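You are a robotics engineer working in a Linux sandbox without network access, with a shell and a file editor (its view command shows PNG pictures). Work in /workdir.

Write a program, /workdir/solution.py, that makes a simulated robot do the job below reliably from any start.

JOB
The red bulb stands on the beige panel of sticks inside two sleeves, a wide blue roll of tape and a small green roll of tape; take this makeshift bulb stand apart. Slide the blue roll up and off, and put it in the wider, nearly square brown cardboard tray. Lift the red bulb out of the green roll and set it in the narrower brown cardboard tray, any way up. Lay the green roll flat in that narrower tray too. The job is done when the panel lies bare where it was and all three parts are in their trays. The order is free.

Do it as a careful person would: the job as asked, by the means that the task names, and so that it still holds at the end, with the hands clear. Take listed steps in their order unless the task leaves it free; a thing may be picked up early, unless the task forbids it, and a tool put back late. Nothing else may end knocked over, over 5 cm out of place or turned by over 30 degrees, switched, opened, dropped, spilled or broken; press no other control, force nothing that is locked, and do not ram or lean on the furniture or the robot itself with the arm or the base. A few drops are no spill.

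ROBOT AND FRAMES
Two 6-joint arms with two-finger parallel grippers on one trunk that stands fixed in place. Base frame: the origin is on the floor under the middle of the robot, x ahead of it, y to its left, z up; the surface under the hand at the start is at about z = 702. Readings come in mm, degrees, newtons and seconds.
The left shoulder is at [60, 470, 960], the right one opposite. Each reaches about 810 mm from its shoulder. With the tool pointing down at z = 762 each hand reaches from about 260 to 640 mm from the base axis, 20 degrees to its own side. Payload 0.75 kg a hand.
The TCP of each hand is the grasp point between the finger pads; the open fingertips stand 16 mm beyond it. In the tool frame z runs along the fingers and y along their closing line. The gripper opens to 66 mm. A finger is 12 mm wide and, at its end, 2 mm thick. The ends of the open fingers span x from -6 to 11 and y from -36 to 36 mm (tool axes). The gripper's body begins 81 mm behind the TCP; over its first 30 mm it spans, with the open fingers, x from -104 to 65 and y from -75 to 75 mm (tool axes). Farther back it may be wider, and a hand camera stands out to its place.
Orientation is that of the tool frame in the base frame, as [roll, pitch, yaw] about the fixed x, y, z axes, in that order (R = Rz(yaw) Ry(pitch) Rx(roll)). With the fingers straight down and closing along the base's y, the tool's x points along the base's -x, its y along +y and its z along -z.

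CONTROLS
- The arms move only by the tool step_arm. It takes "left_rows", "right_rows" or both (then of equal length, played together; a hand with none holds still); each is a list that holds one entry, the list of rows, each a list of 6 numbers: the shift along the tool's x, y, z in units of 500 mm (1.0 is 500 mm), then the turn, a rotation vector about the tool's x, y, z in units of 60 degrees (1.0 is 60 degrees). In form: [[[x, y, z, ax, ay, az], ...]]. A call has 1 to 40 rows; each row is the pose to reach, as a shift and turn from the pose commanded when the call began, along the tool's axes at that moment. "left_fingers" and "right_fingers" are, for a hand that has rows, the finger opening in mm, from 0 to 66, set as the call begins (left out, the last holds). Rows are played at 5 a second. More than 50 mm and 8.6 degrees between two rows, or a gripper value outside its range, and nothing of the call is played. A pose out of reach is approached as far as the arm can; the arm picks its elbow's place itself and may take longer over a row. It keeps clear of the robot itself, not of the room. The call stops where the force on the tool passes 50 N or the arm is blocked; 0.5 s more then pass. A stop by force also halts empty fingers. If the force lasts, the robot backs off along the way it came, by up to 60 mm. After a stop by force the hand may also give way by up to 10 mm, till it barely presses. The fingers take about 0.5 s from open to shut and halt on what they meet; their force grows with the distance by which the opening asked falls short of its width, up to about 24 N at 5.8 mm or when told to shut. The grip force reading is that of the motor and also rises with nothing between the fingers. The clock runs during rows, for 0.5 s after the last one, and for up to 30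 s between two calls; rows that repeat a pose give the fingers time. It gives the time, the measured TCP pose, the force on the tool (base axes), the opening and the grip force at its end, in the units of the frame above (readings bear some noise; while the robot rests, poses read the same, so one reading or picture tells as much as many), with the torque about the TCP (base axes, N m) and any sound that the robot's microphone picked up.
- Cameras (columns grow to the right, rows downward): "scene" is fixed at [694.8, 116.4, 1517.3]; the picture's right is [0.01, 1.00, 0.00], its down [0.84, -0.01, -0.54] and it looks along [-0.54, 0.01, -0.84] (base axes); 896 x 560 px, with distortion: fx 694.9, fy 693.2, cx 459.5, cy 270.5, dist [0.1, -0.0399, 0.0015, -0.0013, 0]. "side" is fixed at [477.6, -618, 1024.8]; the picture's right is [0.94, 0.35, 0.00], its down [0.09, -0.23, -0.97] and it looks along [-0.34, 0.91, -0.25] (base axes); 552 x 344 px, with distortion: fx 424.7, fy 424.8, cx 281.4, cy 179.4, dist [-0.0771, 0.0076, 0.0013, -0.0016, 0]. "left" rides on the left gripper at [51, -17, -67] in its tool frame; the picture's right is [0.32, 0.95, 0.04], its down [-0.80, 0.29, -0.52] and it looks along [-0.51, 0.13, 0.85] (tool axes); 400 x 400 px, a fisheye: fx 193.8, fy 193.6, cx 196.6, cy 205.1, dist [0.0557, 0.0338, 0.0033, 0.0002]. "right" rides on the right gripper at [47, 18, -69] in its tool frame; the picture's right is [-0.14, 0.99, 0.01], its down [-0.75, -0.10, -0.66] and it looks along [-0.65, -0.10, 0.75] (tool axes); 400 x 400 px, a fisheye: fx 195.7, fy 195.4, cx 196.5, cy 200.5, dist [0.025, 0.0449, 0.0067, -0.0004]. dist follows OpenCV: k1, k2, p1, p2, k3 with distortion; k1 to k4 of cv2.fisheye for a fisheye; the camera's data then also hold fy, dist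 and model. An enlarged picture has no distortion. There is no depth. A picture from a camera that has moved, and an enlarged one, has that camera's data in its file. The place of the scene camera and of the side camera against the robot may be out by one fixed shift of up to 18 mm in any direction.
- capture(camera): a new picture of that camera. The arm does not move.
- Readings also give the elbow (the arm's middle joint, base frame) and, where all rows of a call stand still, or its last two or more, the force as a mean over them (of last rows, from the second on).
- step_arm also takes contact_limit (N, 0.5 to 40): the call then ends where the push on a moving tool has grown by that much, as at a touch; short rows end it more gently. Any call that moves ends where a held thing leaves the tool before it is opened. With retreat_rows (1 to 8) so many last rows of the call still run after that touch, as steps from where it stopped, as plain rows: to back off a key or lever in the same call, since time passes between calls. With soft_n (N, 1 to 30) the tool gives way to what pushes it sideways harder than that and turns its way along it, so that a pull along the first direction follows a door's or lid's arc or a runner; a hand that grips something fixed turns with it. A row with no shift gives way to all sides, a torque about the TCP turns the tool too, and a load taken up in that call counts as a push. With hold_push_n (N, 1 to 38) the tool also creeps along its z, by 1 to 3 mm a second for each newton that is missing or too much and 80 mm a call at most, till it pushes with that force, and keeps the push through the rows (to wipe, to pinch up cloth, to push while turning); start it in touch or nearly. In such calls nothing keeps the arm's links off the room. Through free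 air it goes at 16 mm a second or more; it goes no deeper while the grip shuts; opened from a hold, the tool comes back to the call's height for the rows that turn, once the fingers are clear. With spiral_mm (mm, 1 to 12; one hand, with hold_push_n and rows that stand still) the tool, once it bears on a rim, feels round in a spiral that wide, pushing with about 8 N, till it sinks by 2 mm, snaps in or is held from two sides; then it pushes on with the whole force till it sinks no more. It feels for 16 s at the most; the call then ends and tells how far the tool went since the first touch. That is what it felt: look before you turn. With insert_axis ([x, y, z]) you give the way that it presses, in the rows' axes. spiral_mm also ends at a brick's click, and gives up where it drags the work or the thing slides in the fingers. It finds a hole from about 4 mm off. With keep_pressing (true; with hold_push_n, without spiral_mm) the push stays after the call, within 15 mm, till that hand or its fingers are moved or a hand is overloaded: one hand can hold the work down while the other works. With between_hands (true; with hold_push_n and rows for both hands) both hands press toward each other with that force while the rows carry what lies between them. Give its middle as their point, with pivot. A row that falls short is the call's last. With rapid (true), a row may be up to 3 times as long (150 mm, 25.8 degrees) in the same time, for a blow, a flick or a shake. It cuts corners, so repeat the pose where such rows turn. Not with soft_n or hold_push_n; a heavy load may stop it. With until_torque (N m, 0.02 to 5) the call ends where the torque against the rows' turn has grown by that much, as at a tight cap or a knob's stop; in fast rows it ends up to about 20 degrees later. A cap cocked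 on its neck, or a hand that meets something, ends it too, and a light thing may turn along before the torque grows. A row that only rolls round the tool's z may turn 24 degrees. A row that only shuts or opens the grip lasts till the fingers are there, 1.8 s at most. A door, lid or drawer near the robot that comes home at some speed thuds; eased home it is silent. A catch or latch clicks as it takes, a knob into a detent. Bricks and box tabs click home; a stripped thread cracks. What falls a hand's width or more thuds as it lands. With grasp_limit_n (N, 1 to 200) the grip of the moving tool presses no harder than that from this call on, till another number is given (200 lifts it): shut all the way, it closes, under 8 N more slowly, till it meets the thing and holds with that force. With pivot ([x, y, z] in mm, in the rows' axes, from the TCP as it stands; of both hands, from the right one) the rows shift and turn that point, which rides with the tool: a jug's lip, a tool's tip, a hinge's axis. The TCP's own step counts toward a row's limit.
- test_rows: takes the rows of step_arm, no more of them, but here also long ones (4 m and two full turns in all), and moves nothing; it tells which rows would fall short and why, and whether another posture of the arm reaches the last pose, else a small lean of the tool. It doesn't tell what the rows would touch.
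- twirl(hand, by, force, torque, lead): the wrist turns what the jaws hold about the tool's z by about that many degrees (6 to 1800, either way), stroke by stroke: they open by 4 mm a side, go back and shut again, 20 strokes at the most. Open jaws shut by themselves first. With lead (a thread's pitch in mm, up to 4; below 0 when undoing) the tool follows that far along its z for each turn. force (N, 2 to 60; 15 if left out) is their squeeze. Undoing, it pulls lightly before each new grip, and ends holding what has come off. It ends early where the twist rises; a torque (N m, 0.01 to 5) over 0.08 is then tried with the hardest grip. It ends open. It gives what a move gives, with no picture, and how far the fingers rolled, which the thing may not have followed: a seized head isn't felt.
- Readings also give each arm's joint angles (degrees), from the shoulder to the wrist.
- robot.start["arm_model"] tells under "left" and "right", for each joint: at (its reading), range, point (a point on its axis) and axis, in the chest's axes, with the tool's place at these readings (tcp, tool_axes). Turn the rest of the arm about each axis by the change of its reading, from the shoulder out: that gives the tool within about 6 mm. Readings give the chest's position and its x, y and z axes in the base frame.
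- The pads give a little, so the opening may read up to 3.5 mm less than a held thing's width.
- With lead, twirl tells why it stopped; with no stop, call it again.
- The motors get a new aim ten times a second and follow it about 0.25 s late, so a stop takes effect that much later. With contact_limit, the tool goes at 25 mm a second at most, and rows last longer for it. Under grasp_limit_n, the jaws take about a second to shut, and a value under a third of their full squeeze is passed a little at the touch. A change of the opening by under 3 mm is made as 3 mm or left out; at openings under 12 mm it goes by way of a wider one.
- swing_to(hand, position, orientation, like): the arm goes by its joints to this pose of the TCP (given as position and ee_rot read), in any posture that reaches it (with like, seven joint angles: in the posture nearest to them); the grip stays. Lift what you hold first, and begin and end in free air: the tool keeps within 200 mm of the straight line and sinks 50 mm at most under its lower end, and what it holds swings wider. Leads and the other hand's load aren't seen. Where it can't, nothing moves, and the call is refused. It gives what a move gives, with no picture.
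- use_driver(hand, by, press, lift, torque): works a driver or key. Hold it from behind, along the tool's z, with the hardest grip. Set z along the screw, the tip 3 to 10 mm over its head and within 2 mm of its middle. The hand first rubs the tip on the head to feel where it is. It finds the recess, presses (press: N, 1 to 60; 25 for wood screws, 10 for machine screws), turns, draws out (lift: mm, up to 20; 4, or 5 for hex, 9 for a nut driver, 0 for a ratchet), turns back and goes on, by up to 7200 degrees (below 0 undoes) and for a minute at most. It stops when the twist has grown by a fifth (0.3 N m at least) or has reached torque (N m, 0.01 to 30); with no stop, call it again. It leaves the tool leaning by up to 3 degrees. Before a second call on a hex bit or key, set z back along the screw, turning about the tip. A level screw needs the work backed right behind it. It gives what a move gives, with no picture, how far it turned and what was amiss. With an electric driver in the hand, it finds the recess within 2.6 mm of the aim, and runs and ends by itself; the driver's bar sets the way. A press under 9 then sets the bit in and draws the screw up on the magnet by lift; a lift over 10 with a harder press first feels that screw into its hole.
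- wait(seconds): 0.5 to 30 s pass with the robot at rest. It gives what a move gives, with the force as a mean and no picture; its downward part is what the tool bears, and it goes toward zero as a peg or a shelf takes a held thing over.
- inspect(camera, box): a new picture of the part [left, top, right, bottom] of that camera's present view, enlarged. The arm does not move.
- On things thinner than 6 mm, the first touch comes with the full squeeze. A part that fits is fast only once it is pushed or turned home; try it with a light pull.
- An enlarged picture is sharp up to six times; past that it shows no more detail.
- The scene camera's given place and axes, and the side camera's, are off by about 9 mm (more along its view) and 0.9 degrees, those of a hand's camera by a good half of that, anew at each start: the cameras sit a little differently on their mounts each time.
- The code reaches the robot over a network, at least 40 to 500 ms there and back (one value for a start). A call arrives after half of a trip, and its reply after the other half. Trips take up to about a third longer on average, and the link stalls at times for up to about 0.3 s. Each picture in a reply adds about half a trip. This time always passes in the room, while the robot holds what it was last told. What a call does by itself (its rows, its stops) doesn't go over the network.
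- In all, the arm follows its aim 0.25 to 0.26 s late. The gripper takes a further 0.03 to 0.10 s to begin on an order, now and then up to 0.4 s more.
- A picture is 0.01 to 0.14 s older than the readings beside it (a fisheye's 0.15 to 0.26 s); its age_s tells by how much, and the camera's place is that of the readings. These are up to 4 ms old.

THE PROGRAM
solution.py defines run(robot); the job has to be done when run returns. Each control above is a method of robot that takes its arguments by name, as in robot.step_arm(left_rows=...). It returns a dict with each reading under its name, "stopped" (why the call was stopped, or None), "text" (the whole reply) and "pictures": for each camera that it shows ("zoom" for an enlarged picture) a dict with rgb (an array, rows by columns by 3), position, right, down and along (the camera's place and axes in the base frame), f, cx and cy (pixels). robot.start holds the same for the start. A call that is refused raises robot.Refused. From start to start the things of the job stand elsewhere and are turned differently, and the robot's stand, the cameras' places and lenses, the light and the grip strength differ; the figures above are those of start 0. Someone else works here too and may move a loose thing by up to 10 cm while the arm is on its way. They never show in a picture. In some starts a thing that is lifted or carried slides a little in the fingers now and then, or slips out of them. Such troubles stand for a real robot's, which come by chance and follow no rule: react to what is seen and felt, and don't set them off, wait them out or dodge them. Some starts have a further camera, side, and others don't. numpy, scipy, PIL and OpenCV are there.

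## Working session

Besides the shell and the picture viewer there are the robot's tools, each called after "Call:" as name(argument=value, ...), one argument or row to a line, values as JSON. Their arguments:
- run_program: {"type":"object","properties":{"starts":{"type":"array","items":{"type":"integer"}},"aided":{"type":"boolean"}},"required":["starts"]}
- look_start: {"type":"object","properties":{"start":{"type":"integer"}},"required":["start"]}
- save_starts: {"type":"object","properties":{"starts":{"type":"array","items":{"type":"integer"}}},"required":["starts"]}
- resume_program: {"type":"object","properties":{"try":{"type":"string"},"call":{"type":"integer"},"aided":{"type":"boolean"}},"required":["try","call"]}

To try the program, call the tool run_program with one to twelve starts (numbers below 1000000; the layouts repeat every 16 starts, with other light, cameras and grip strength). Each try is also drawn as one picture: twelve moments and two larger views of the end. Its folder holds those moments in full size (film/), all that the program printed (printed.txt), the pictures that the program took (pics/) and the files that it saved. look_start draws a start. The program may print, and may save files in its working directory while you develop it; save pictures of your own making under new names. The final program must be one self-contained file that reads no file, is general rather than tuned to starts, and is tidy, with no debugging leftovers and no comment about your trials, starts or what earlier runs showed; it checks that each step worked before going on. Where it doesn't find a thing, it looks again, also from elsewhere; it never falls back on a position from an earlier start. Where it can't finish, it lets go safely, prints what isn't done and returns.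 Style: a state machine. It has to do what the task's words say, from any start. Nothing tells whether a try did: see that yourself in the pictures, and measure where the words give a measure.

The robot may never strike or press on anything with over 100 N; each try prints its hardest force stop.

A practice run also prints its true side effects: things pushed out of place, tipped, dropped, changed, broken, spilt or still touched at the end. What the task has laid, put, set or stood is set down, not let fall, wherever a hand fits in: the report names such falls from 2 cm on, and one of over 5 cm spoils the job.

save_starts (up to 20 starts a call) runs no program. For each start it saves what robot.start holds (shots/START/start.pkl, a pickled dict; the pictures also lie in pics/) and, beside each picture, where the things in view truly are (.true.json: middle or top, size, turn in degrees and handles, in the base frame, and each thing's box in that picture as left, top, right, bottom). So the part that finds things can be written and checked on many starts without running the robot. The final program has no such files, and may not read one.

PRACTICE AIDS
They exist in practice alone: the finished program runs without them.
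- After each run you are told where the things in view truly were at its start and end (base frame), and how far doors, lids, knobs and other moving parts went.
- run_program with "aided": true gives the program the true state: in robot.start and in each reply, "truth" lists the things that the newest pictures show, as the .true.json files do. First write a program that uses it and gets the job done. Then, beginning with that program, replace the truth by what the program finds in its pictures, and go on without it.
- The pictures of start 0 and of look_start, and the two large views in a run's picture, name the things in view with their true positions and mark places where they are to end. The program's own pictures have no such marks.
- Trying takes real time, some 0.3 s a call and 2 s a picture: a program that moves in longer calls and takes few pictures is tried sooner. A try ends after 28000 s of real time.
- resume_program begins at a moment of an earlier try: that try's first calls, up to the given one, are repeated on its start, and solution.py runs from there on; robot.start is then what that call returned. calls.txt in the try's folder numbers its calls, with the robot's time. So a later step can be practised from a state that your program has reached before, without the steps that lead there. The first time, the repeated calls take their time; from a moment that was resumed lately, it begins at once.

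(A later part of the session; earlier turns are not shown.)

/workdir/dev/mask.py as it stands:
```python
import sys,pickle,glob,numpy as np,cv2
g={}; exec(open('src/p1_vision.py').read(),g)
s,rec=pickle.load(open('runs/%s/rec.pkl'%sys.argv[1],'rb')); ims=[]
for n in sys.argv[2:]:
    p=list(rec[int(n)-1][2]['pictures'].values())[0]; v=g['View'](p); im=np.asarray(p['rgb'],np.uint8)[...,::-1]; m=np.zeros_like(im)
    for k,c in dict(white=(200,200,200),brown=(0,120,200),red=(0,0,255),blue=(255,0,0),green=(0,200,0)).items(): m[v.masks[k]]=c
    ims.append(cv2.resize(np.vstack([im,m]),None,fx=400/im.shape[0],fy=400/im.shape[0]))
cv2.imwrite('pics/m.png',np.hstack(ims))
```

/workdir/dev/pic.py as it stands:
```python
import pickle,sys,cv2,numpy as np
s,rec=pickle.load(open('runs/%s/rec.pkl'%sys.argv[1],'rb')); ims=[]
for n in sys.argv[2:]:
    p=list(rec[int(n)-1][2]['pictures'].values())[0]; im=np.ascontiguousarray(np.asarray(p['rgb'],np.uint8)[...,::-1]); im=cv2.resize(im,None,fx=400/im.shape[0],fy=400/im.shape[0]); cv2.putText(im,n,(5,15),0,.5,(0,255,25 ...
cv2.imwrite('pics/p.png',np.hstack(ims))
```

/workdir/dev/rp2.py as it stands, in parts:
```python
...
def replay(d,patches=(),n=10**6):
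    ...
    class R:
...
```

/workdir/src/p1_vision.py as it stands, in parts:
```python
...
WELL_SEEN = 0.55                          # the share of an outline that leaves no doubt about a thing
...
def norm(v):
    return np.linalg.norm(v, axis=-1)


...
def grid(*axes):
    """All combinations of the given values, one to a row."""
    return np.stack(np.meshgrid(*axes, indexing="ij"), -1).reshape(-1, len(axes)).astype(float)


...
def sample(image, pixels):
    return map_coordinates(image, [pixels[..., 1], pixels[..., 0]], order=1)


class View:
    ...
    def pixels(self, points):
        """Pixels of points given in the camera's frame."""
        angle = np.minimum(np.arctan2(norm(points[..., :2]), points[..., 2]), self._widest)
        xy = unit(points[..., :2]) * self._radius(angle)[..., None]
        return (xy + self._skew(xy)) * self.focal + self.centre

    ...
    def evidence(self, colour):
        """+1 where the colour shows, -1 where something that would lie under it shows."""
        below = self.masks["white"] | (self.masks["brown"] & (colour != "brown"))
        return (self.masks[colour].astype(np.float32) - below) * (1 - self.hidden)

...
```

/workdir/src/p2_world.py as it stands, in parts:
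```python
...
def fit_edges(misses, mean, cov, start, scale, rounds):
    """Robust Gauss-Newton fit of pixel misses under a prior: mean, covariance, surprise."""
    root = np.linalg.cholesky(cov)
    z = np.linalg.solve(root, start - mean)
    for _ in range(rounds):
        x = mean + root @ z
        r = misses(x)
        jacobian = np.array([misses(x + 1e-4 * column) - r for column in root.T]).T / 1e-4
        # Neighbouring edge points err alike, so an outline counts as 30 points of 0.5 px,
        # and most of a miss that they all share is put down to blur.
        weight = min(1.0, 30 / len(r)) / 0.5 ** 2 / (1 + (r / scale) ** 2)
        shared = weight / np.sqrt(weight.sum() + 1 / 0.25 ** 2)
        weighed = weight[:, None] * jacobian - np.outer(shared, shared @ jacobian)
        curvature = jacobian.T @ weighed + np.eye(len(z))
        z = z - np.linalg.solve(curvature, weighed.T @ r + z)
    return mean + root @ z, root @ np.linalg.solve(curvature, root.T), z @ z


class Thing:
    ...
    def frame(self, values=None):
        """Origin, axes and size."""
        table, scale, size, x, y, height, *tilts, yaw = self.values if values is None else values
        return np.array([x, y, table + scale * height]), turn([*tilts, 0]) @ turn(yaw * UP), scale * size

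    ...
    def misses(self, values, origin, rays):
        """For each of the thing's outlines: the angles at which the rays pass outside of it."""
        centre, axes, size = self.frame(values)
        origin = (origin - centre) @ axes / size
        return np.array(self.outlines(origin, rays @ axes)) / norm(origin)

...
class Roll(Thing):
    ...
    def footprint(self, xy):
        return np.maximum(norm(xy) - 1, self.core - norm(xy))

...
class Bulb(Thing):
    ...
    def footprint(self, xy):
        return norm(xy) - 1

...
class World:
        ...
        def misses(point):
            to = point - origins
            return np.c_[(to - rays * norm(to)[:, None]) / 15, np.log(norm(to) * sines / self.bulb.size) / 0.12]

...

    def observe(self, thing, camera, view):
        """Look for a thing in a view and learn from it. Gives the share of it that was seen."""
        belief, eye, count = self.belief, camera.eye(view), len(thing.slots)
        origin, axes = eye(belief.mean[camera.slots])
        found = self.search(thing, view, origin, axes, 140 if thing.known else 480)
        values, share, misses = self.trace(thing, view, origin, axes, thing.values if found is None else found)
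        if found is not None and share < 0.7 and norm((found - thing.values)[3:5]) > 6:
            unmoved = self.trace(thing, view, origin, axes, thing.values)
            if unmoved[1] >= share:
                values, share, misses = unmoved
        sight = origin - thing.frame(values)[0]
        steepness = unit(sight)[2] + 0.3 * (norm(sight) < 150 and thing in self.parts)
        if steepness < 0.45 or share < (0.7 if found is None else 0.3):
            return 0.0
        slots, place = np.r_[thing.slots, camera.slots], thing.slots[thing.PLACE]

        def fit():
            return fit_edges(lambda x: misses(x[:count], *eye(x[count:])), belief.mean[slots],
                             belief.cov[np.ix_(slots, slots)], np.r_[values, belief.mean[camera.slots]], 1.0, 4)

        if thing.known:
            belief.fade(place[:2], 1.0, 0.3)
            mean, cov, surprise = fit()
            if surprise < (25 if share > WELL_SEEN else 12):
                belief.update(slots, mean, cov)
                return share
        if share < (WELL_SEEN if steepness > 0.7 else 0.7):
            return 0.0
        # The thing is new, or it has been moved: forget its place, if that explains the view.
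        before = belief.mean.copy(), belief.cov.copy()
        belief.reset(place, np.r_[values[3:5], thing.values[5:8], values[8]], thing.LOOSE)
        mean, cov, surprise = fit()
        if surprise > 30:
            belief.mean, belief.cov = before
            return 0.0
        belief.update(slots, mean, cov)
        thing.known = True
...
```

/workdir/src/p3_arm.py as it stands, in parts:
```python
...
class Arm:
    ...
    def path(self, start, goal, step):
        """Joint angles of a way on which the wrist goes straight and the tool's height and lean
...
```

Call:
run_program(
  starts=[0,5,9,10],
  aided=true,
)

```text
start 0: the program ran to its end; ended at 466 s after 238 calls; force stops 0; side effects: none; picture: runs/024_start0/film.png
truly, at the start (base frame, mm): masking tape middle [362.0, 169.0, 717.0], turned 69.0 degrees; stick tray middle [422.0, -14.0, 709.0], turned -89.0 degrees; red night bulb middle [362.0, 169.0, 738.0], turned -75.0 degrees; bulb tray top [258.0, 7.0, 706.0], turned -98.0 degrees; insulating tape middle [362.0, 169.0, 714.0], turned 165.0 degrees; bulb tray middle [258.0, 7.0, 712.0], turned -98.0 degrees; popsicle stick middle [529.0, -54.0, 703.0], turned 157.0 degrees; popsicle stick middle [540.0, -144.0, 703.0], turned -13.0 degrees; popsicle stick middle [453.0, 416.0, 703.0], turned -32.0 degrees; popsicle stick middle [533.0, -191.0, 703.0], turned -2.0 degrees; stick panel middle [362.0, 169.0, 704.0], turned -89.0 degrees; popsicle stick middle [563.0, -3.0, 703.0], turned -126.0 degrees; hot glue stick middle [517.0, -273.0, 711.0], turned -90.0 degrees; popsicle stick middle [520.0, 442.0, 703.0], turned -6.0 degrees; hot glue stick middle [533.0, -274.0, 711.0], turned -88.0 degrees; refill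 tray middle [541.0, -274.0, 709.0], turned -89.0 degrees
truly, at the end (base frame, mm): masking tape middle [426.0, -30.0, 718.0], turned 14.0 degrees; stick tray middle [426.0, -15.0, 709.0], turned -89.0 degrees; red night bulb middle [258.0, -19.0, 723.0], turned 100.0 degrees; bulb tray top [259.0, 7.0, 706.0], turned -98.0 degrees; insulating tape middle [256.0, 47.0, 715.0], turned -172.0 degrees; popsicle stick middle [453.0, 416.0, 703.0], turned -32.0 degrees; wooden peg middle [479.0, -429.0, 707.0], turned -77.0 degrees; beige peg jaw middle [486.0, -425.0, 707.0], turned to -0.0 degrees (shut 0.0, open 19.0); popsicle stick middle [481.0, 502.0, 703.0], turned -60.0 degrees; wooden peg middle [521.0, -435.0, 707.0], turned -97.0 degrees; popsicle stick middle [520.0, 442.0, 703.0], turned -6.0 degrees; brown peg jaw middle [529.0, -434.0, 707.0], turned to -0.0 degrees (shut 0.0, open 19.0); popsicle stick middle [511.0, 572.0, 703.0], turned 9.0 degrees; hot glue stick middle [517.0, -273.0, 711.0], turned -90.0 degrees; hot glue stick middle [533.0, -274.0, 711.0], turned -88.0 degrees; paint pot lid middle [564.0, 632.0, 750.0], turned -53.0 degrees
truly, parts that move: beige peg jaw turns from 0 (shut) to 19 (open) degrees: -0 at the start, -0 to -0 on the way, -0 at the end; brown peg jaw turns from 0 (shut) to 19 (open) degrees: -0 at the start, -0 to -0 on the way, -0 at the end; glue gun switch turns from -10 (shut) to 10 (open) degrees: 10 at the start, 10 to 10 on the way, 10 at the end
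Setback: the red bulb is not where it was | Setback: the fingers are held up | Setback: the fingers are held up | Done: the panel lies bare where it was, and all three parts lie in the

start 5: the program ran to its end; ended at 504 s after 273 calls; force stops 0; side effects: none; picture: runs/024_start5/film.png
truly, at the start (base frame, mm): masking tape middle [425.0, 162.0, 733.0], turned 52.0 degrees; stick tray middle [486.0, -27.0, 724.0], turned -89.0 degrees; red night bulb middle [425.0, 162.0, 754.0], turned -168.0 degrees; bulb tray top [295.0, -78.0, 721.0], turned -83.0 degrees; insulating tape middle [425.0, 162.0, 729.0], turned -134.0 degrees; stick panel middle [425.0, 162.0, 719.0], turned -89.0 degrees; bulb tray middle [295.0, -78.0, 728.0], turned -83.0 degrees; popsicle stick middle [536.0, -184.0, 718.0], turned 65.0 degrees; popsicle stick middle [601.0, 388.0, 718.0], turned -57.0 degrees; popsicle stick middle [608.0, -17.0, 718.0], turned -164.0 degrees; hot glue stick middle [582.0, -294.0, 726.0], turned -90.0 degrees; popsicle stick middle [630.0, -56.0, 718.0], turned 162.0 degrees; popsicle stick middle [636.0, -172.0, 718.0], turned 3.0 degrees; hot glue stick middle [598.0, -295.0, 726.0], turned -88.0 degrees; stick offcut middle [646.0, 402.0, 719.0], turned -72.0 degrees; refill tray middle [607.0, -295.0, 725.0], turned -89.0 degrees
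truly, at the end (base frame, mm): masking tape middle [487.0, -34.0, 733.0], turned 146.0 degrees; stick tray middle [485.0, -27.0, 724.0], turned -89.0 degrees; red night bulb middle [302.0, -113.0, 740.0], turned 84.0 degrees; bulb tray top [297.0, -81.0, 721.0], turned -83.0 degrees; insulating tape middle [298.0, -45.0, 730.0], turned -99.0 degrees; wooden peg middle [542.0, -454.0, 722.0], turned -77.0 degrees; beige peg jaw middle [550.0, -450.0, 722.0], turned to -0.0 degrees (shut 0.0, open 19.0); popsicle stick middle [520.0, 538.0, 718.0], turned -42.0 degrees; wooden peg middle [585.0, -461.0, 722.0], turned -97.0 degrees; brown peg jaw middle [593.0, -460.0, 722.0], turned to -0.0 degrees (shut 0.0, open 19.0); popsicle stick middle [601.0, 388.0, 718.0], turned -57.0 degrees; hot glue stick middle [582.0, -294.0, 726.0], turned -90.0 degrees; stick panel middle [425.0, 162.0, 719.0], turned -89.0 degrees; popsicle stick middle [613.0, 480.0, 718.0], turned 37.0 degrees; hot glue stick middle [598.0, -295.0, 726.0], turned -88.0 degrees; refill tray middle [607.0, -295.0, 725.0], turned -89.0 degrees
truly, parts that move: beige peg jaw turns from 0 (shut) to 19 (open) degrees: -0 at the start, -0 to -0 on the way, -0 at the end; brown peg jaw turns from 0 (shut) to 19 (open) degrees: -0 at the start, -0 to -0 on the way, -0 at the end; wire stand turns from 0 (shut) to 50 (open) degrees: 0 at the start, 0 to 0 on the way, 0 at the end; glue gun trigger turns from 0 (shut) to 20 (open) degrees: -0 at the start, -0 to -0 on the way, -0 at the end; glue gun switch turns from -10 (shut) to 10 (open) degrees: 10 at the start, 10 to 10 on the way, 10 at the end
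Setback: stopped in row 8 (left hand): the held thing left the tool; t | Setback: stopped in row 6 (right hand): the held thing left the tool;  | Done: the panel lies bare where it was, and all three parts lie in the

start 9: the program ran to its end; ended at 996 s after 512 calls; force stops 0; side effects: none; picture: runs/024_start9/film.png
truly, at the start (base frame, mm): masking tape middle [429.0, 222.0, 798.0], turned 142.0 degrees; stick tray middle [513.0, 24.0, 790.0], turned -84.0 degrees; red night bulb middle [426.0, 225.0, 822.0], turned -8.0 degrees; bulb tray top [296.0, 135.0, 785.0], turned -83.0 degrees; insulating tape middle [429.0, 222.0, 795.0], turned -19.0 degrees; bulb tray middle [296.0, 135.0, 792.0], turned -83.0 degrees; stick panel middle [429.0, 222.0, 783.0], turned -84.0 degrees; popsicle stick middle [551.0, -124.0, 782.0], turned 11.0 degrees; popsicle stick middle [539.0, 563.0, 782.0], turned 9.0 degrees; popsicle stick middle [589.0, 470.0, 782.0], turned -55.0 degrees; popsicle stick middle [604.0, 16.0, 782.0], turned -138.0 degrees; popsicle stick middle [510.0, 620.0, 782.0], turned 14.0 degrees; stick offcut middle [632.0, 426.0, 782.0], turned -31.0 degrees; popsicle stick middle [526.0, 660.0, 782.0], turned 33.0 degrees; popsicle stick middle [499.0, 687.0, 782.0], turned 49.0 degrees; popsicle stick middle [663.0, 14.0, 782.0], turned -127.0 degrees
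truly, at the end (base frame, mm): masking tape middle [506.0, 45.0, 799.0], turned -157.0 degrees; stick tray middle [513.0, 24.0, 790.0], turned -84.0 degrees; red night bulb middle [285.0, 175.0, 804.0], turned -91.0 degrees; bulb tray top [297.0, 130.0, 785.0], turned -83.0 degrees; insulating tape middle [301.0, 129.0, 795.0], turned 55.0 degrees; stick panel middle [429.0, 222.0, 783.0], turned -84.0 degrees; popsicle stick middle [539.0, 563.0, 782.0], turned 9.0 degrees; popsicle stick middle [510.0, 620.0, 782.0], turned 14.0 degrees; popsicle stick middle [589.0, 470.0, 782.0], turned -55.0 degrees; wooden peg middle [615.0, -432.0, 786.0], turned -72.0 degrees; beige peg jaw middle [622.0, -427.0, 786.0], turned to -0.0 degrees (shut 0.0, open 19.0); popsicle stick middle [526.0, 660.0, 782.0], turned 33.0 degrees; popsicle stick middle [499.0, 687.0, 782.0], turned 49.0 degrees; stick offcut middle [632.0, 426.0, 782.0], turned -31.0 degrees; bulb tray middle [297.0, 130.0, 792.0], turned -83.0 degrees; wooden peg middle [661.0, -435.0, 786.0], turned -92.0 degrees
truly, parts that move: beige peg jaw turns from 0 (shut) to 19 (open) degrees: -0 at the start, -0 to -0 on the way, -0 at the end; brown peg jaw turns from 0 (shut) to 19 (open) degrees: -0 at the start, -0 to -0 on the way, -0 at the end
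Done: the panel lies bare where it was, and all three parts lie in the

start 10: the program ran to its end; ended at 647 s after 287 calls; force stops 0; side effects: none; picture: runs/024_start10/film.png
truly, at the start (base frame, mm): masking tape middle [437.0, 174.0, 797.0], turned 131.0 degrees; stick tray middle [506.0, -30.0, 788.0], turned -88.0 degrees; red night bulb middle [440.0, 173.0, 821.0], turned -81.0 degrees; bulb tray top [332.0, -97.0, 785.0], turned 57.0 degrees; insulating tape middle [437.0, 174.0, 794.0], turned -13.0 degrees; bulb tray middle [332.0, -97.0, 792.0], turned 57.0 degrees; stick panel middle [437.0, 174.0, 782.0], turned -88.0 degrees; popsicle stick middle [571.0, -186.0, 781.0], turned 38.0 degrees
truly, at the end (base frame, mm): masking tape middle [505.0, -15.0, 798.0], turned -96.0 degrees; stick tray middle [506.0, -30.0, 788.0], turned -88.0 degrees; red night bulb middle [356.0, -64.0, 804.0], turned -131.0 degrees; bulb tray top [334.0, -93.0, 785.0], turned 57.0 degrees; insulating tape middle [307.0, -125.0, 794.0], turned -12.0 degrees; wooden peg middle [575.0, -494.0, 785.0], turned -76.0 degrees; beige peg jaw middle [583.0, -490.0, 785.0], turned to -0.0 degrees (shut 0.0, open 19.0); popsicle stick middle [574.0, 512.0, 781.0], turned -45.0 degrees; stick offcut middle [589.0, 411.0, 781.0], turned -94.0 degrees; wooden peg middle [622.0, -501.0, 785.0], turned -96.0 degrees; brown peg jaw middle [630.0, -500.0, 785.0], turned to -0.0 degrees (shut 0.0, open 19.0); stick panel middle [437.0, 174.0, 783.0], turned -88.0 degrees; popsicle stick middle [524.0, 646.0, 781.0], turned -1.0 degrees; hot glue stick middle [615.0, -319.0, 790.0], turned -89.0 degrees; popsicle stick middle [638.0, 452.0, 781.0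], turned -4.0 degrees; hot glue stick middle [633.0, -321.0, 790.0], turned -87.0 degrees
truly, parts that move: beige peg jaw turns from 0 (shut) to 19 (open) degrees: -0 at the start, -0 to -0 on the way, -0 at the end; brown peg jaw turns from 0 (shut) to 19 (open) degrees: -0 at the start, -0 to -0 on the way, -0 at the end; wire stand turns from 0 (shut) to 50 (open) degrees: 0 at the start, 0 to 0 on the way, 0 at the end
Setback: the red bulb is not where it was | Setback: the green roll is not where it was | Setback: the green roll is not where it was | Done: the panel lies bare where it was, and all three parts lie in the
```

```bash
cd /workdir && python3 dev/ev.py 024 | cut -c1-250; for s in 9; do echo == $s; grep -E "Setback|route|target|INJECT|^# (grasp|make|put|seek|search|release)" runs/024_start$s/log.txt | sed -E 's/array//; s/ cpu.*//; s/  +/ /g' | cut -c1-90 | paste -sd'|' | cut -c1-5000; done
```

```text
024_start0 238 blue(14,0) z4 t1 green(-39,-8) z4 t0 bulb(25,2) z-14 t76 panel [0. 0. 0.] 157:set_down:wide[ 2 -3  0]
024_start5 273 blue(7,1) z4 t0 green(-35,5) z3 t0 bulb(32,1) z-12 t76 panel [0. 0. 0.] 
024_start9 512 blue(-21,-4) z4 t1 green(1,3) z4 t0 bulb(-46,-6) z-12 t77 panel [0. 0. 0.] 497:set_down:narrow[ 1 -5  0]
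024_start10 287 blue(-15,0) z5 t0 green(-41,5) z5 t0 bulb(36,-2) z-14 t76 panel [0. 0. 1.] 
== 9
 route red bulb (1.35, 'left', ([-60., 45., 1.]), False)|INJECT stand [-48.5 -27.3]| route red bulb (1.4, 'left', ([-180., -35., 1.]), False)| route red bulb (1.9, 'left', ([-150., 45., 1.]), False)|# grasp call 23|INJECT cred bulb [79.4 28.3]| target False [385.7 115.9 814.7] [186. -23.]|# release call 45| route blue roll (0.56, 'left', ([-180., 5., -1.]), False)|# make_room call 55|# grasp call 68|INJECT cblue roll [ 4.7 67.2]| target False [508.5 127.2 805.5] [191.4 2. ]| target False [463.3 65.6 805.5] [239.4 3. ]|# release call 93|INJECT green [-44.4 -59.5]| route green roll (0.1, 'left', ([-180., 0., -1.]), False)|# grasp call 109|INJECT cgreen roll [ 6.3 -72.6]| target False [377.3 75. 804.6] [239.3 1. ]| target False [280.1 140.6 805.3] [239. -1.]|# release call 135| route red bulb (3.52, 'left', ([ 0., 10., -1.]), True)|# grasp call 145| target False [421.2 199.6 815.2] [59.8 14. ]|# release call 168| route red bulb (0.83, 'left', ([-132., 10., 1.]), False)|# grasp call 178| target False [345. 196.7 806.1] [287.8 11. ]| target True [379.4 -16.7 800.2] [-84. 11.]|# release call 201| route red bulb (5.98, 'right', ([-48.1, 25. , 1. ]), False)| route red bulb (3.51, 'right', ([120., 5., -1.]), True)|# grasp call 219| target True [382.2 -21.2 808. ] [119.9 4. ]|# release call 239| route red bulb (8.09, 'right', ([-54., 15., 1.]), False)|# grasp call 249| target True [377.3 -27.2 804.7] [-42.1 16. ]|# release call 269| route red bulb (9.37, 'left', ([-90.1, 45. , 1. ]), False)|# grasp call 280| target True [378.3 -14.2 808.1] [269.8 37. ]|# release call 304| route red bulb (2.85, 'left', ([-72., 15., 1.]), False)|# grasp call 314| target True [379.1 -13.1 806.2] [-84.1 15.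 ]|# release call 336| route red bulb (6.56, 'right', ([131.7, -25. , -1. ]), False)|# grasp call 347| target True [380.1 -30. 810.8] [155.7 -34. ]|# release call 367| route red bulb (11.96, 'right', ([-36., -15., 1.]), False)|# grasp call 377| target True [378.3 -28.1 810. ] [-35.8 -11. ]|# release call 397| route red bulb (7.03, 'right', ([138., 40., -1.]), False)|# grasp call 407| target False [292.5 68.9 816.5] [126.1 6. ]| target True [384.3 -35.5 806.8] [126. 36.]|# release call 432| route red bulb (8.52, 'left', ([-36., 40., 1.]), False)|# grasp call 443| target False [294.1 181.9 817.8] [59.8 -8. ]| target True [372.5 -19.9 812.3] [11.9 30. ]|# release call 467| route red bulb (4.7, 'left', ([ 18., -10., 1.]), False)|# grasp call 477| target False [285. 180.9 811.8] [77.8 5. ]|# release call 498
```

```bash
cd /workdir && L=runs/024_start9/log.txt; awk '/INJECT cred/,/route blue/' $L | grep -vE "^    (go|fing)" | cut -c1-210; echo ....; awk '/INJECT cgreen/,/call 172/' $L | grep -vE "^    (go|fing)" | head -32 | cut -c1-210; python3 dev/pic.py 024_start9 40 42 50 52
```

```text
INJECT cred bulb [79.4 28.3]
# carry call 36 cpu 8
    travel 37 [385.7 115.9 854.7] [186. -23.] err [-0.7 -0.5 -2.3] q [-57.  26.  98.  32.  47. -80.]
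  target False [385.7 115.9 814.7] [186. -23.]
# set_down call 37 cpu 8
  see 38 left bl 0.5 e[ -2.9 -11.3  -2.6] t0/0 wi 0.6 e[ -6.1 -12.7  -1.7] t1/1 na 0.5 e[77.7 19.8  0.9] t0/0
  held 0.6 e[ -4.1 -10.5  -2.5] t68/68 grip [6.  0.7 6.5] -> [5.4 1.7 5.4] tilt 68
  see 42 left bl 0.5 e[ -2.7 -10.   -2.3] t0/0 gr 0.5 e[ -4.5 -10.3  -1.7] t0/0 wi 0.5 e[ -5.1 -11.4  -1.6] t2/1 na 0.5 e[78.5 20.   0.9] t0/0
  held 0.6 e[-3.4 -9.  -3.5] t68/68 grip [5.4 1.7 5.4] -> [5.2 1.8 6.5] tilt 68
# release call 45 cpu 8
# check call 48 cpu 8
  see 50 left bl 0.8 e[ -2.3 -10.2  -2.1] t0/0 re 1.0 e[-4.  -9.7  0.1] t78/77 gr 0.8 e[ -3.9 -11.9  -1.1] t0/0 wi 0.8 e[ -4.3 -11.2  -1.6] t2/1 na 0.5 e[79.2 19.4  1. ] t0/0
    travel 51 [408.9 126.8 905.3] [186.4   0. ] err [-0.6  0.2 -0.3] q [-46.  29.  78.   5.  72. -51.]
  see 52 left bl 0.9 e[ -2.4 -10.5  -2. ] t0/0 re 1.0 e[-4.2 -9.7  0.1] t78/77 gr 0.8 e[ -3.3 -11.9  -1.3] t0/0 wi 0.7 e[ -4.1 -11.3  -1.6] t2/1 na 0.7 e[78.7 19.4  1.1] t0/0
# choose call 52 cpu 9
  route blue roll (0.56, 'left', array([-180.,    5.,   -1.]), False)
....
INJECT cgreen roll [  6.3 -72.6]
# carry call 124 cpu 16
    travel 125 [377.3  75.  844.6] [239.3   1. ] err [-2.2  0.6 -1.4] q [ -52.   37.   77.    4.   64. -111.]
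  target False [377.3  75.  804.6] [239.3   1. ]
# set_down call 125 cpu 16
  see 126 left bl 1.0 e[ -2.9 -10.5  -1.1] t1/1 na 0.7 e[-2.5 -9.3  1.6] t0/0
  held 0.8 e[-3.6 -9.1 -0.6] t3/1 grip [  2.2 -22.8  18.4] -> [  3.1 -23.3  18. ] tilt 3
# carry call 126 cpu 17
    travel 127 [280.1 140.6 845.3] [239.  -1.] err [-0.3  0.3 -1.1] q [ -58.   19.  108.    6.   52. -118.]
  target False [280.1 140.6 805.3] [239.  -1.]
# set_down call 127 cpu 17
  see 128 left re 1.0 e[-4.8 -9.   0.5] t78/77 na 0.8 e[-5.  -9.   1.2] t0/0
  held 0.8 e[-4.  -7.3 -2. ] t2/1 grip [  3.1 -23.3  18. ] -> [  1.8 -23.2  18.1] tilt 2
  see 132 left re 0.9 e[-4.5 -9.   0.5] t78/77 na 0.8 e[-5.1 -9.   1.2] t0/0
  held 0.8 e[-4.5 -8.  -1. ] t2/2 grip [  1.8 -23.2  18.1] -> [  1.9 -23.2  17.8] tilt 2
# release call 135 cpu 17
# check call 138 cpu 17
  see 140 left re 0.5 e[-4.  -9.3  0.5] t78/77 gr 1.0 e[-4.4 -7.5 -1.8] t1/0 na 0.9 e[-5.3 -9.   1.4] t0/0
    travel 141 [308.2 148.1 905.9] [240.1   0. ] err [ 0.6 -0.5  2.7] q [ -54.   14.  101.    5.   63. -113.]
  see 142 left bl 0.5 e[ -3.5 -10.   -0.8] t1/1 re 1.0 e[-4.5 -8.9  0.7] t78/77 gr 1.0 e[-4.1 -7.6 -1.9] t1/0 na 1.0 e[-4.6 -8.9  1.4] t0/0
# choose call 142 cpu 18
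  route red bulb (3.52, 'left', array([ 0., 10., -1.]), True)
# approach call 142 cpu 21
    travel 143 [379.6 126.1 868.7] [ 0. 10.] err [-0.4  0.8 -3.1] q [-52.  25.  94.  15.  54. 124.]
  see 145 left bl 0.4 e[-3.2 -9.  -1.1] t1/1 re 0.8 e[-4.9 -7.9  2.1] t84/77 gr 1.0 e[-4.1 -7.1 -2. ] t1/0 wi 0.6 e[-5.6 -6.9  0.9] t1/1 na 0.7 e[-3.8 -8.3  0.7] t0/0
# grasp call 145 cpu 22
  see 147 left re 0.7 e[-5.8 -6.5  0.8] t78/77 gr 1.0 e[-4.3 -7.3 -1.9] t1/0 wi 0.5 e[-5.2 -7.2  0.9] t1/1 na 0.7 e[-3.6 -8.2  0.8] t0/0
  see 150 left re 0.8 e[-6.  -7.2  0.6] t78/77 gr 1.0 e[-4.5 -7.1 -2. ] t1/0 wi 0.5 e[-4.8 -7.5  0.7] t1/1 na 0.7 e[-3.5 -8.2  0.7] t0/0
  see 152 left re 0.7 e[-6.  -7.2  0.4] t78/77 gr 1.0 e[-4.7 -7.1 -2. ] t1/0 wi 0.5 e[-4.6 -7.7  0.6] t1/1 na 0.7 e[-3.5 -8.3  0.6] t0/0
# lift call 157 cpu 22
  see 160 left bl 0.3 e[-1.4 -9.9 -1.8] t1/1 gr 1.0 e[-5.1 -7.  -2.2] t1/0 wi 0.5 e[-4.6 -7.7  0.2] t1/1 na 0.6 e[88.  69.1 -1. ] t0/0
  held 0.5 e[-10.8  -9.7  -7.4] t72/77 grip [2.8 0.  5.1] -> [-2.   2.8  9.3] tilt 72Traceback (most recent call last):
  File "/workdir/dev/pic.py", line 4, in <module>
    p=list(rec[int(n)-1][2]['pictures'].values())[0]; im=np.ascontiguousarray(np.asarray(p['rgb'],np.uint8)[...,::-1]); im=cv2.resize(im,None,fx=400/im.shape[0],fy=400/im.shape[0]); cv2.putText(im,n,(5,15),0,.5,(0,255,255)); ims.append(im)
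      ~~~~~~~~~~~~~~~~~~~~~~~~~~~~~~~~~~~~~~~~~~~^^^
IndexError: list index out of range
```

```bash
cd /workdir && python3 dev/mask.py 024_start9 38 52 160
```

```text
(no output)
```

View /workdir/pics/m.png

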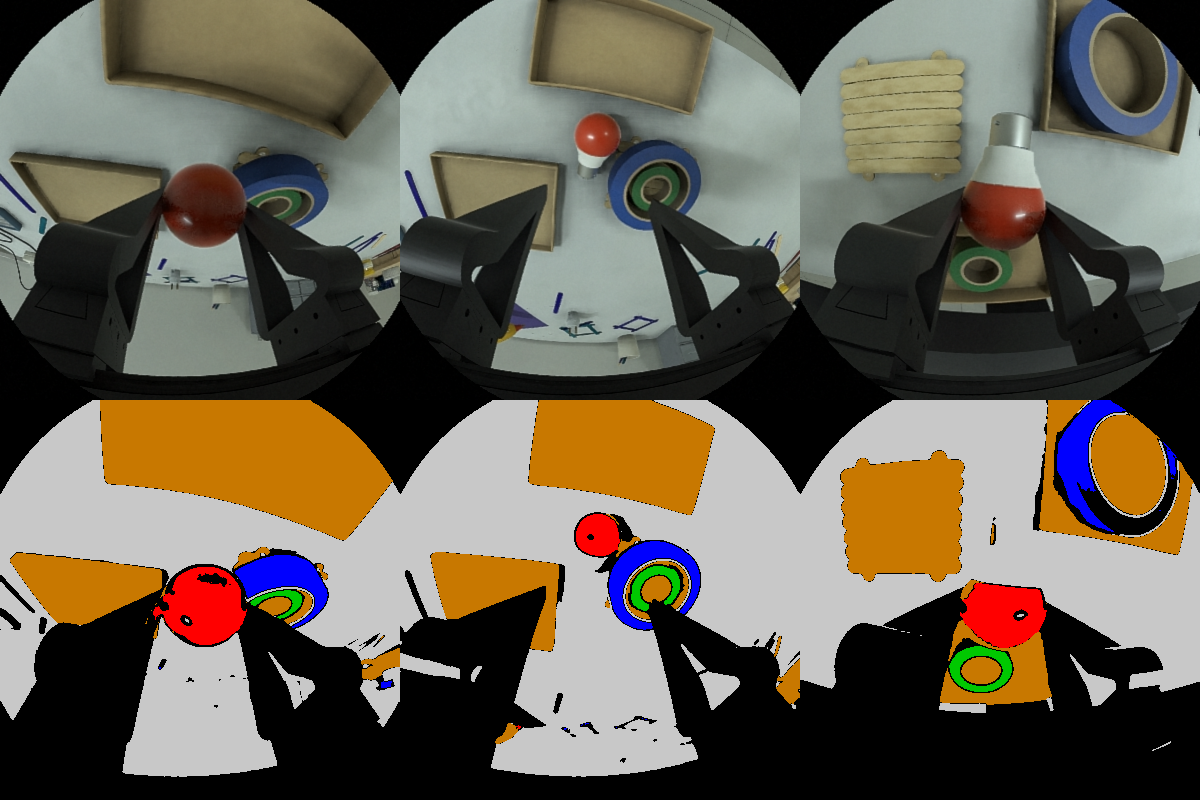

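```bash
cd /workdir && python3 - <<'E'
import sys; sys.path.insert(0,'dev'); from ed import *
sub(2,'''    """Robust Gauss-Newton fit of pixel misses under a prior: mean, covariance, surprise."""
    root''','''    """Robust Gauss-Newton fit of pixel misses under a prior. Gives mean, covariance and surprise:
    how far the prior had to yield, and how many edge points that fit at `start` were given up."""
    root''')
sub(2,'''    return mean + root @ z, root @ np.linalg.solve(curvature, root.T), z @ z
''','''    x = mean + root @ z
    given_up = np.mean(np.abs(misses(x)) > np.abs(misses(start)) + 2 * scale)
    return x, root @ np.linalg.solve(curvature, root.T), z @ z + 100 * given_up
''')
sub(2,'''        if share < (WELL_SEEN if steepness > 0.7 else 0.7):
            return 0.0
''','''        if share < (WELL_SEEN if steepness > 0.7 else 0.7) or self.gaps(thing, view, origin, axes, values) > 0.15:
            return 0.0
''')
sub(2,'''    def observe(self, thing, camera, view):''','''    def gaps(self, thing, view, origin, axes, values):
        """The share of a tray or roll with these values where the view shows what would lie under it."""
        if thing is self.bulb:
            return 0.0
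        centre, own_axes, size = thing.frame(values)
        points = grid(*[np.linspace(-1, 1, 31)] * 2, [thing.height])
        points = centre + size * points[thing.footprint(points[:, :2]) < -0.04] @ own_axes.T
        return np.mean(sample(view.evidence(thing.colour), view.pixels((points - origin) @ axes)) < -0.5)

    def observe(self, thing, camera, view):''')
E
cat > /tmp/t3.py <<'E'
import sys,glob,re,pickle; sys.path.insert(0,'/workdir/dev')
from rp2 import *
from multiprocessing import Pool
P=[("    return x, root @ np.linalg.solve(curvature, root.T), z @ z + 100 * given_up","    if rounds==4: print('FIT %.1f %.2f'%(z@z,given_up))\n    return x, root @ np.linalg.solve(curvature, root.T), z @ z"),
("        slots, place = np.r_[thing.slots, camera.slots]","        print('OBS',thing.name[:2],camera.name,'%.2f %.2f %.0f'%(share,self.gaps(thing, view, origin, axes, values),norm((values-thing.values)[3:5])*thing.known))\n        slots, place = np.r_[thing.slots, camera.slots]"),
(" or self.gaps(thing, view, origin, axes, values) > 0.15","")]
def f(d):
    t=replay(d.split('/')[-1],P)
    return [(d[-7:],)+m for m in re.findall(r'OBS (\w+) (\w+) (\S+) (\S+) (\S+)\nFIT (\S+) (\S+)(?:\nFIT (\S+) (\S+))?',t)]
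with Pool(2) as p: R=sum(p.map(f,sorted(glob.glob('/workdir/runs/023_*'))+['/workdir/runs/020_start43']),[])
pickle.dump(R,open('/tmp/R.pkl','wb'))
print(len(R))
for k in 'bl re gr wi na pa'.split():
    A=np.array([r[3:8] for r in R if r[1]==k],float)
    print(k,len(A),'gaps',np.percentile(A[:,1],[50,90,99,100]),'given up',np.percentile(A[:,4],[50,90,97,99,100]))
for r in R:
    if float(r[7])>0.08 or r[8] or float(r[4])>.15: print(*r)
E
time OMP_NUM_THREADS=1 python3 /tmp/t3.py | head -70
```

```text
1538
bl 348 gaps [0.     0.     0.1853 0.32  ] given up [0.     0.     0.     0.0806 0.29  ]
re 300 gaps [0. 0. 0. 0.] given up [0.     0.     0.0003 0.1107 0.25  ]
gr 242 gaps [0.    0.029 0.18  0.26 ] given up [0.     0.     0.0077 0.0918 0.7   ]
wi 303 gaps [0.   0.04 0.08 0.46] given up [0.   0.   0.   0.   0.04]
na 311 gaps [0.    0.05  0.099 0.72 ] given up [0.   0.   0.   0.01 1.  ]
pa 34 gaps [0.055 0.09  0.12  0.12 ] given up [0.     0.007  0.2221 0.3607 0.43  ]
start48 bl left 0.42 0.00 8 2.5 0.17  
start51 pa right 0.50 0.00 11 24.4 0.22  
start53 gr left 0.54 0.00 5 18.0 0.10  
start53 bl left 0.46 0.03 4 5.9 0.20  
start55 bl left 0.50 0.00 6 18.6 0.29  
start56 gr scene 1.00 0.00 9 30.4 0.00 1.1 0.00
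start56 na right 0.42 0.00 15 1.0 0.12  
start57 na left 0.42 0.30 152 1.6 1.00  
start68 pa left 0.54 0.02 14 9.3 0.43  
start76 wi right 0.79 0.01 3 26.7 0.00 0.7 0.00
start76 re left 0.58 0.00 18 3.2 0.21  
start76 gr left 1.00 0.00 5 42.2 0.00 0.9 0.00
start77 wi left 0.75 0.00 21 27.2 0.00 13.0 0.00
start77 bl right 1.00 0.00 41 1150.4 0.09 0.0 0.00
start77 gr right 0.75 0.18 8 3.8 0.17  
start77 re right 0.58 0.00 24 9.9 0.18  
start77 re right 0.58 0.00 24 2.5 0.25  
start77 re right 0.54 0.00 6 0.9 0.11  
start43 na left 0.75 0.72 5 2.2 0.00  
start43 na left 0.71 0.23 5 3.7 0.00  
start43 gr left 0.79 0.18 2 4.1 0.00  
start43 bl left 0.71 0.19 1 0.7 0.00  
start43 gr left 0.83 0.19 2 6.7 0.00  
start43 bl left 0.67 0.20 1 2.6 0.00  
start43 gr left 0.88 0.26 2 5.6 0.00  
start43 wi left 0.50 0.22 1 10.5 0.00  
start43 bl left 0.71 0.18 1 1.3 0.00  
start43 wi left 0.75 0.27 7 79.6 0.00 17.9 0.00
start43 bl left 0.83 0.18 1 2.7 0.00  
start43 wi left 0.79 0.46 1 4.8 0.00  
start43 bl left 0.50 0.23 7 10.6 0.00  
start43 bl left 0.38 0.32 8 1.7 0.00  
start43 gr left 0.71 0.00 7 218.8 0.70 62.3 0.00
real	1m45.800s
user	3m18.253s
sys	0m1.694s
```

```bash
cd /workdir && python3 - <<'E'
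import sys; sys.path.insert(0,'dev'); from ed import *
sub(2,'''        if share < (WELL_SEEN if steepness > 0.7 else 0.7) or self.gaps(thing, view, origin, axes, values) > 0.15:
''','''        doubt = max(0.0, self.gaps(thing, view, origin, axes, values) - 0.05)
        if share - doubt < (WELL_SEEN if steepness > 0.7 else 0.7):
''')
E
for s in 0 10 5; do echo == $s; grep -E -B3 "Setback" runs/024_start$s/log.txt | cut -c1-170; done
```

```text
== 0
    travel 18 [342.2 222.1 812.1] [-180.   45.] err [ 1.6 -0.5 -0.7] q [-31.  44.  82. -18.  93. -24.]
    fingers [66.] 66.0 0.1
  see 20 left na 0.6 e[-7.8 -1.2  0.1] t1/0
Setback: the red bulb is not where it was
--
    go 83 h 36.5 err [-0.6  0.2 16. ] F [-7.9, 9.9, 5.7] gap 62.0
    go 84 h 28.1 err [ 1.2  0.1 15.5] F [-7.6, 9.4, 5.4] gap 62.0
    go 85 h 28.1 err [ 2.2 -1.1 14.5] F [-9.0, 8.3, 6.2] gap 62.0
Setback: the fingers are held up
--
    go 106 h 36.4 err [ 2.1 -2.8  9.6] F [1.7, -2.9, 5.0] gap 62.0
    go 107 h 28.0 err [ 1.3 -2.8 10.4] F [1.5, -2.7, 5.3] gap 62.0
    go 108 h 28.0 err [ 1.6 -1.1  9.2] F [2.2, -2.9, 4.8] gap 62.0
Setback: the fingers are held up
== 10
    travel 147 [353.5 -68.9 874.4] [138.  10.] err [-1.1 -0.6 -1. ] q [44. 33. 80.  8. 68. 88.]
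    fingers [66.] 66.0 0.1
  see 149 right na 0.8 e[-41.6  41.9   2. ] t0/0
Setback: the red bulb is not where it was
--
    travel 164 [310.6 118.8 862.6] [-180.   -5.] err [-0.1  2.9 -0.4] q [-56.  20. 103.   2.  55. -57.]
    fingers [66.] 65.7 0.1
  see 166 left 
Setback: the green roll is not where it was
--
    travel 215 [ 323.2 -159.5  879.3] [-180.    0.] err [-1.6 -1.2 -3.4] q [ 43.  17. 104.  -1.  59.  50.]
    fingers [66.] 66.0 0.1
  see 217 right na 0.4 e[-44.   38.2   1.6] t1/0
Setback: the green roll is not where it was
== 5
# carry call 115 cpu 12
   STOP 116
   !! 116 {'stopped in row 8 (left hand)': 'the held thing left the tool; the commanded pose is now the measured one'}
Setback: stopped in row 8 (left hand): the held thing left the tool; the commanded pose is now the measured one
--
    go 152 h 41.2 err [ 0.4  0.5 -3.6] F [19.4, 19.2, -11.2] gap 16.6
   STOP 153
   !! 153 {'stopped in row 6 (right hand)': 'the held thing left the tool; the commanded pose is now the measured one'}
Setback: stopped in row 6 (right hand): the held thing left the tool; the commanded pose is now the measured one
```

```bash
cd /workdir && sed -n '1,/call 110/p' runs/024_start0/log.txt | grep -E "see|INJ|route|held" | tail -22 | cut -c1-190; echo; grep -A22 "carry call 115" runs/024_start5/log.txt | grep -E "see|route|go " | cut -c1-190
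```

```text
  see 195 right bl 1.0 e[-5.3  1.3 -2.8] t0/1 gr 0.5 e[-7.3  2.7 -3.2] t0/0 wi 0.9 e[-5.   1.3 -2.6] t0/1 na 0.5 e[-6.8 -0.4 -1.7] t1/0
INJECT green [70.2 19.1]
  route green roll (1.34, 'left', array([-180.,    5.,    1.]), False)
  see 199 left gr 1.0 e[-7.1  1.7 -4.3] t1/0 wi 0.4 e[-5.   1.6 -2.6] t0/1
  route green roll (1.95, 'left', array([-150.,    5.,    1.]), False)
  see 202 left gr 1.0 e[-7.1  1.8 -4.6] t1/0 wi 0.4 e[-4.8  1.7 -2.6] t0/1
  see 204 left gr 1.0 e[-6.9  2.  -4.7] t1/0
  see 207 left gr 0.8 e[-6.8  2.3 -4.7] t1/0
  see 215 left wi 0.3 e[-4.6  2.  -2.6] t0/1
  held 0.8 e[-5.9  2.  -4.4] t1/0 grip [ 3.2 22.7 19.3] -> [ 1.  22.5 18. ] tilt 1
INJECT cgreen roll [49.7 36.9]
  see 217 left bl 0.4 e[-4.5  1.2 -2.7] t1/1 re 1.0 e[-5.5  1.  -0.7] t78/76 wi 0.4 e[-4.7  2.  -2.6] t0/1 na 0.8 e[-6.5  0.4 -1.5] t0/0
  held 0.8 e[-5.5  2.3 -2.8] t2/1 grip [ 1.  22.5 18. ] -> [ 1.4 22.9 18. ] tilt 2
  see 219 left bl 0.4 e[-4.6  1.4 -2.6] t1/1 re 0.9 e[-4.8  0.8 -0.8] t78/76 na 0.7 e[-6.7  0.6 -1.3] t0/0
  held 0.7 e[-5.9  2.1 -2. ] t1/0 grip [ 1.4 22.9 18. ] -> [ 0.9 22.4 17.7] tilt 1
  see 221 left re 0.8 e[-4.8  0.9 -1. ] t78/76 na 0.7 e[-6.7  0.7 -1.2] t0/0
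  held 0.8 e[-6.2  1.6 -2.2] t2/1 grip [ 0.9 22.4 17.7] -> [ 0.8 22.9 18.2] tilt 2
  see 229 left re 0.9 e[-5.   1.2 -1. ] t78/76 gr 1.0 e[-6.1  1.1 -2.5] t1/0 na 1.0 e[-6.5  0.7 -1.2] t0/0
  see 231 left bl 0.8 e[-4.4  1.4 -2.4] t1/1 re 0.8 e[-5.   1.1 -0.8] t78/76 gr 1.0 e[-6.1  0.8 -2.4] t2/0 wi 0.4 e[-4.4  2.3 -2.5] t0/1 na 0.9 e[-6.3  0.7 -1. ] t0/0
  see 237 scene bl 1.0 e[-5.   2.5 -2.3] t1/1 re 1.0 e[-5.   2.3 -0.8] t78/76 gr 1.0 e[-5.7  1.7 -2.9] t2/0 wi 0.9 e[-5.1  3.  -2.3] t0/1 na 1.0 e[-6.2  1.8 -1.2] t0/0
  see 237 left re 1.0 e[-5.   1.7 -0.4] t78/76 gr 1.0 e[-5.4  1.9 -2.8] t1/0 wi 0.5 e[-5.4  3.  -2.3] t0/1 na 1.0 e[-5.6  2.  -1.2] t0/0
  see 237 left bl 1.0 e[-5.5  2.3 -2.4] t1/1 re 1.0 e[-4.6  2.2 -0.4] t78/76 gr 1.0 e[-5.3  1.6 -2.9] t1/0 wi 0.8 e[-5.2  3.2 -2.4] t0/1 na 0.9 e[-5.4  1.7 -1.4] t0/0

    go 119 h 77.3 err [-0.6  0.8 -5.8] F [0.4, 1.3, -9.2] gap 11.0
    go 120 h 79.3 err [-0.3  0.1  0.1] F [12.5, -14.3, -8.5] gap 11.0
  see 121 scene bl 1.0 e[ 3.9  0.6 -0.2] t6/6 re 0.7 e[ 3.3 -0.5  1.8] t78/77 wi 0.8 e[ 5.1 -0.7  2.2] t0/0 na 1.0 e[ 4.  -1.4  0.8] t0/0
  see 124 left bl 1.0 e[ 4.7 -0.4  1. ] t6/6 re 0.8 e[ 3.5 -1.1  2.1] t78/77 wi 0.8 e[ 5.1 -0.8  2.2] t0/0 na 0.8 e[ 4.1 -1.4  0.8] t0/0
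  see 126 left bl 1.0 e[ 4.6 -0.5  0.9] t6/6 re 0.7 e[ 3.5 -1.4  2.1] t78/77 wi 0.7 e[ 5.3 -0.8  2.2] t0/0 na 0.8 e[ 4.  -1.3  0.8] t0/0
  route blue roll (0.87, 'right', array([18., 20., -1.]), False)
  see 134 right bl 1.0 e[ 2.4 -1.   0.2] t6/6 re 0.3 e[ 1.1 -1.1  1.5] t78/77 wi 0.8 e[ 2.6 -1.5  1.5] t0/0 na 0.5 e[ 1.9 -1.8  0.2] t0/0
```

```bash
cd /workdir && awk '/Setback: the fingers/{n++} n<2' runs/024_start0/log.txt | grep -E "see|route blue|Setb" | sed -E 's/(wi|na) [01]\.[0-9] e\[[^]]*\] t[0-9]+\/[0-9]+//g' | tail -19 | cut -c1-130
```

```text
  see 42 left bl 1.0 e[-4.1  3.5 -1.2] t1/0 re 1.0 e[-4.   3.1 -1.1] t0/0  
  see 44 left bl 1.0 e[-4.1  3.5 -1. ] t1/0 re 1.0 e[-4.3  3.1 -0.9] t0/0  
  see 47 left bl 1.0 e[-4.2  3.5 -1. ] t1/0 re 1.0 e[-4.3  2.9 -1. ] t0/0  
  see 55 left bl 0.5 e[-4.   3.5 -1. ] t1/0  
  see 57 left  
  see 59 left 
  see 64 left 
  see 70 left re 1.0 e[-0.8  2.9  0.1] t78/76 
  see 72 left re 1.0 e[-2.2  3.1 -0.9] t78/76  
  route blue roll (0.6, 'left', array([-180.,   -5.,   -1.]), False)
  see 75 left bl 1.0 e[-4.6  3.2 -2. ] t0/0 gr 1.0 e[-4.7  3.3 -1.4] t0/0 
  see 80 left bl 1.0 e[-4.5  3.4 -2. ] t0/0 gr 1.0 e[-4.6  3.2 -1.5] t0/0
Setback: the fingers are held up
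  see 90 scene bl 0.5 e[-4.2  3.1 -1.8] t0/0 re 1.0 e[-2.6  2.7 -1. ] t78/76 gr 0.5 e[-4.4  3.  -1.3] t0/0  
  see 93 left bl 1.0 e[-4.1  3.2 -1.9] t0/0 gr 1.0 e[-4.2  2.9 -1.4] t0/0  
  see 95 left bl 1.0 e[-4.2  3.3 -1.9] t0/0 gr 1.0 e[-4.3  3.  -1.4] t0/0 
  route blue roll (1.15, 'left', array([-150.,    5.,   -1.]), False)
  see 98 left bl 0.9 e[-4.2  3.2 -2. ] t0/0 gr 1.0 e[-4.1  3.  -1.5] t0/0
  see 103 left bl 0.9 e[-4.4  3.3 -1.8] t0/0 gr 0.9 e[-4.3  3.  -1.3] t0/0 
```

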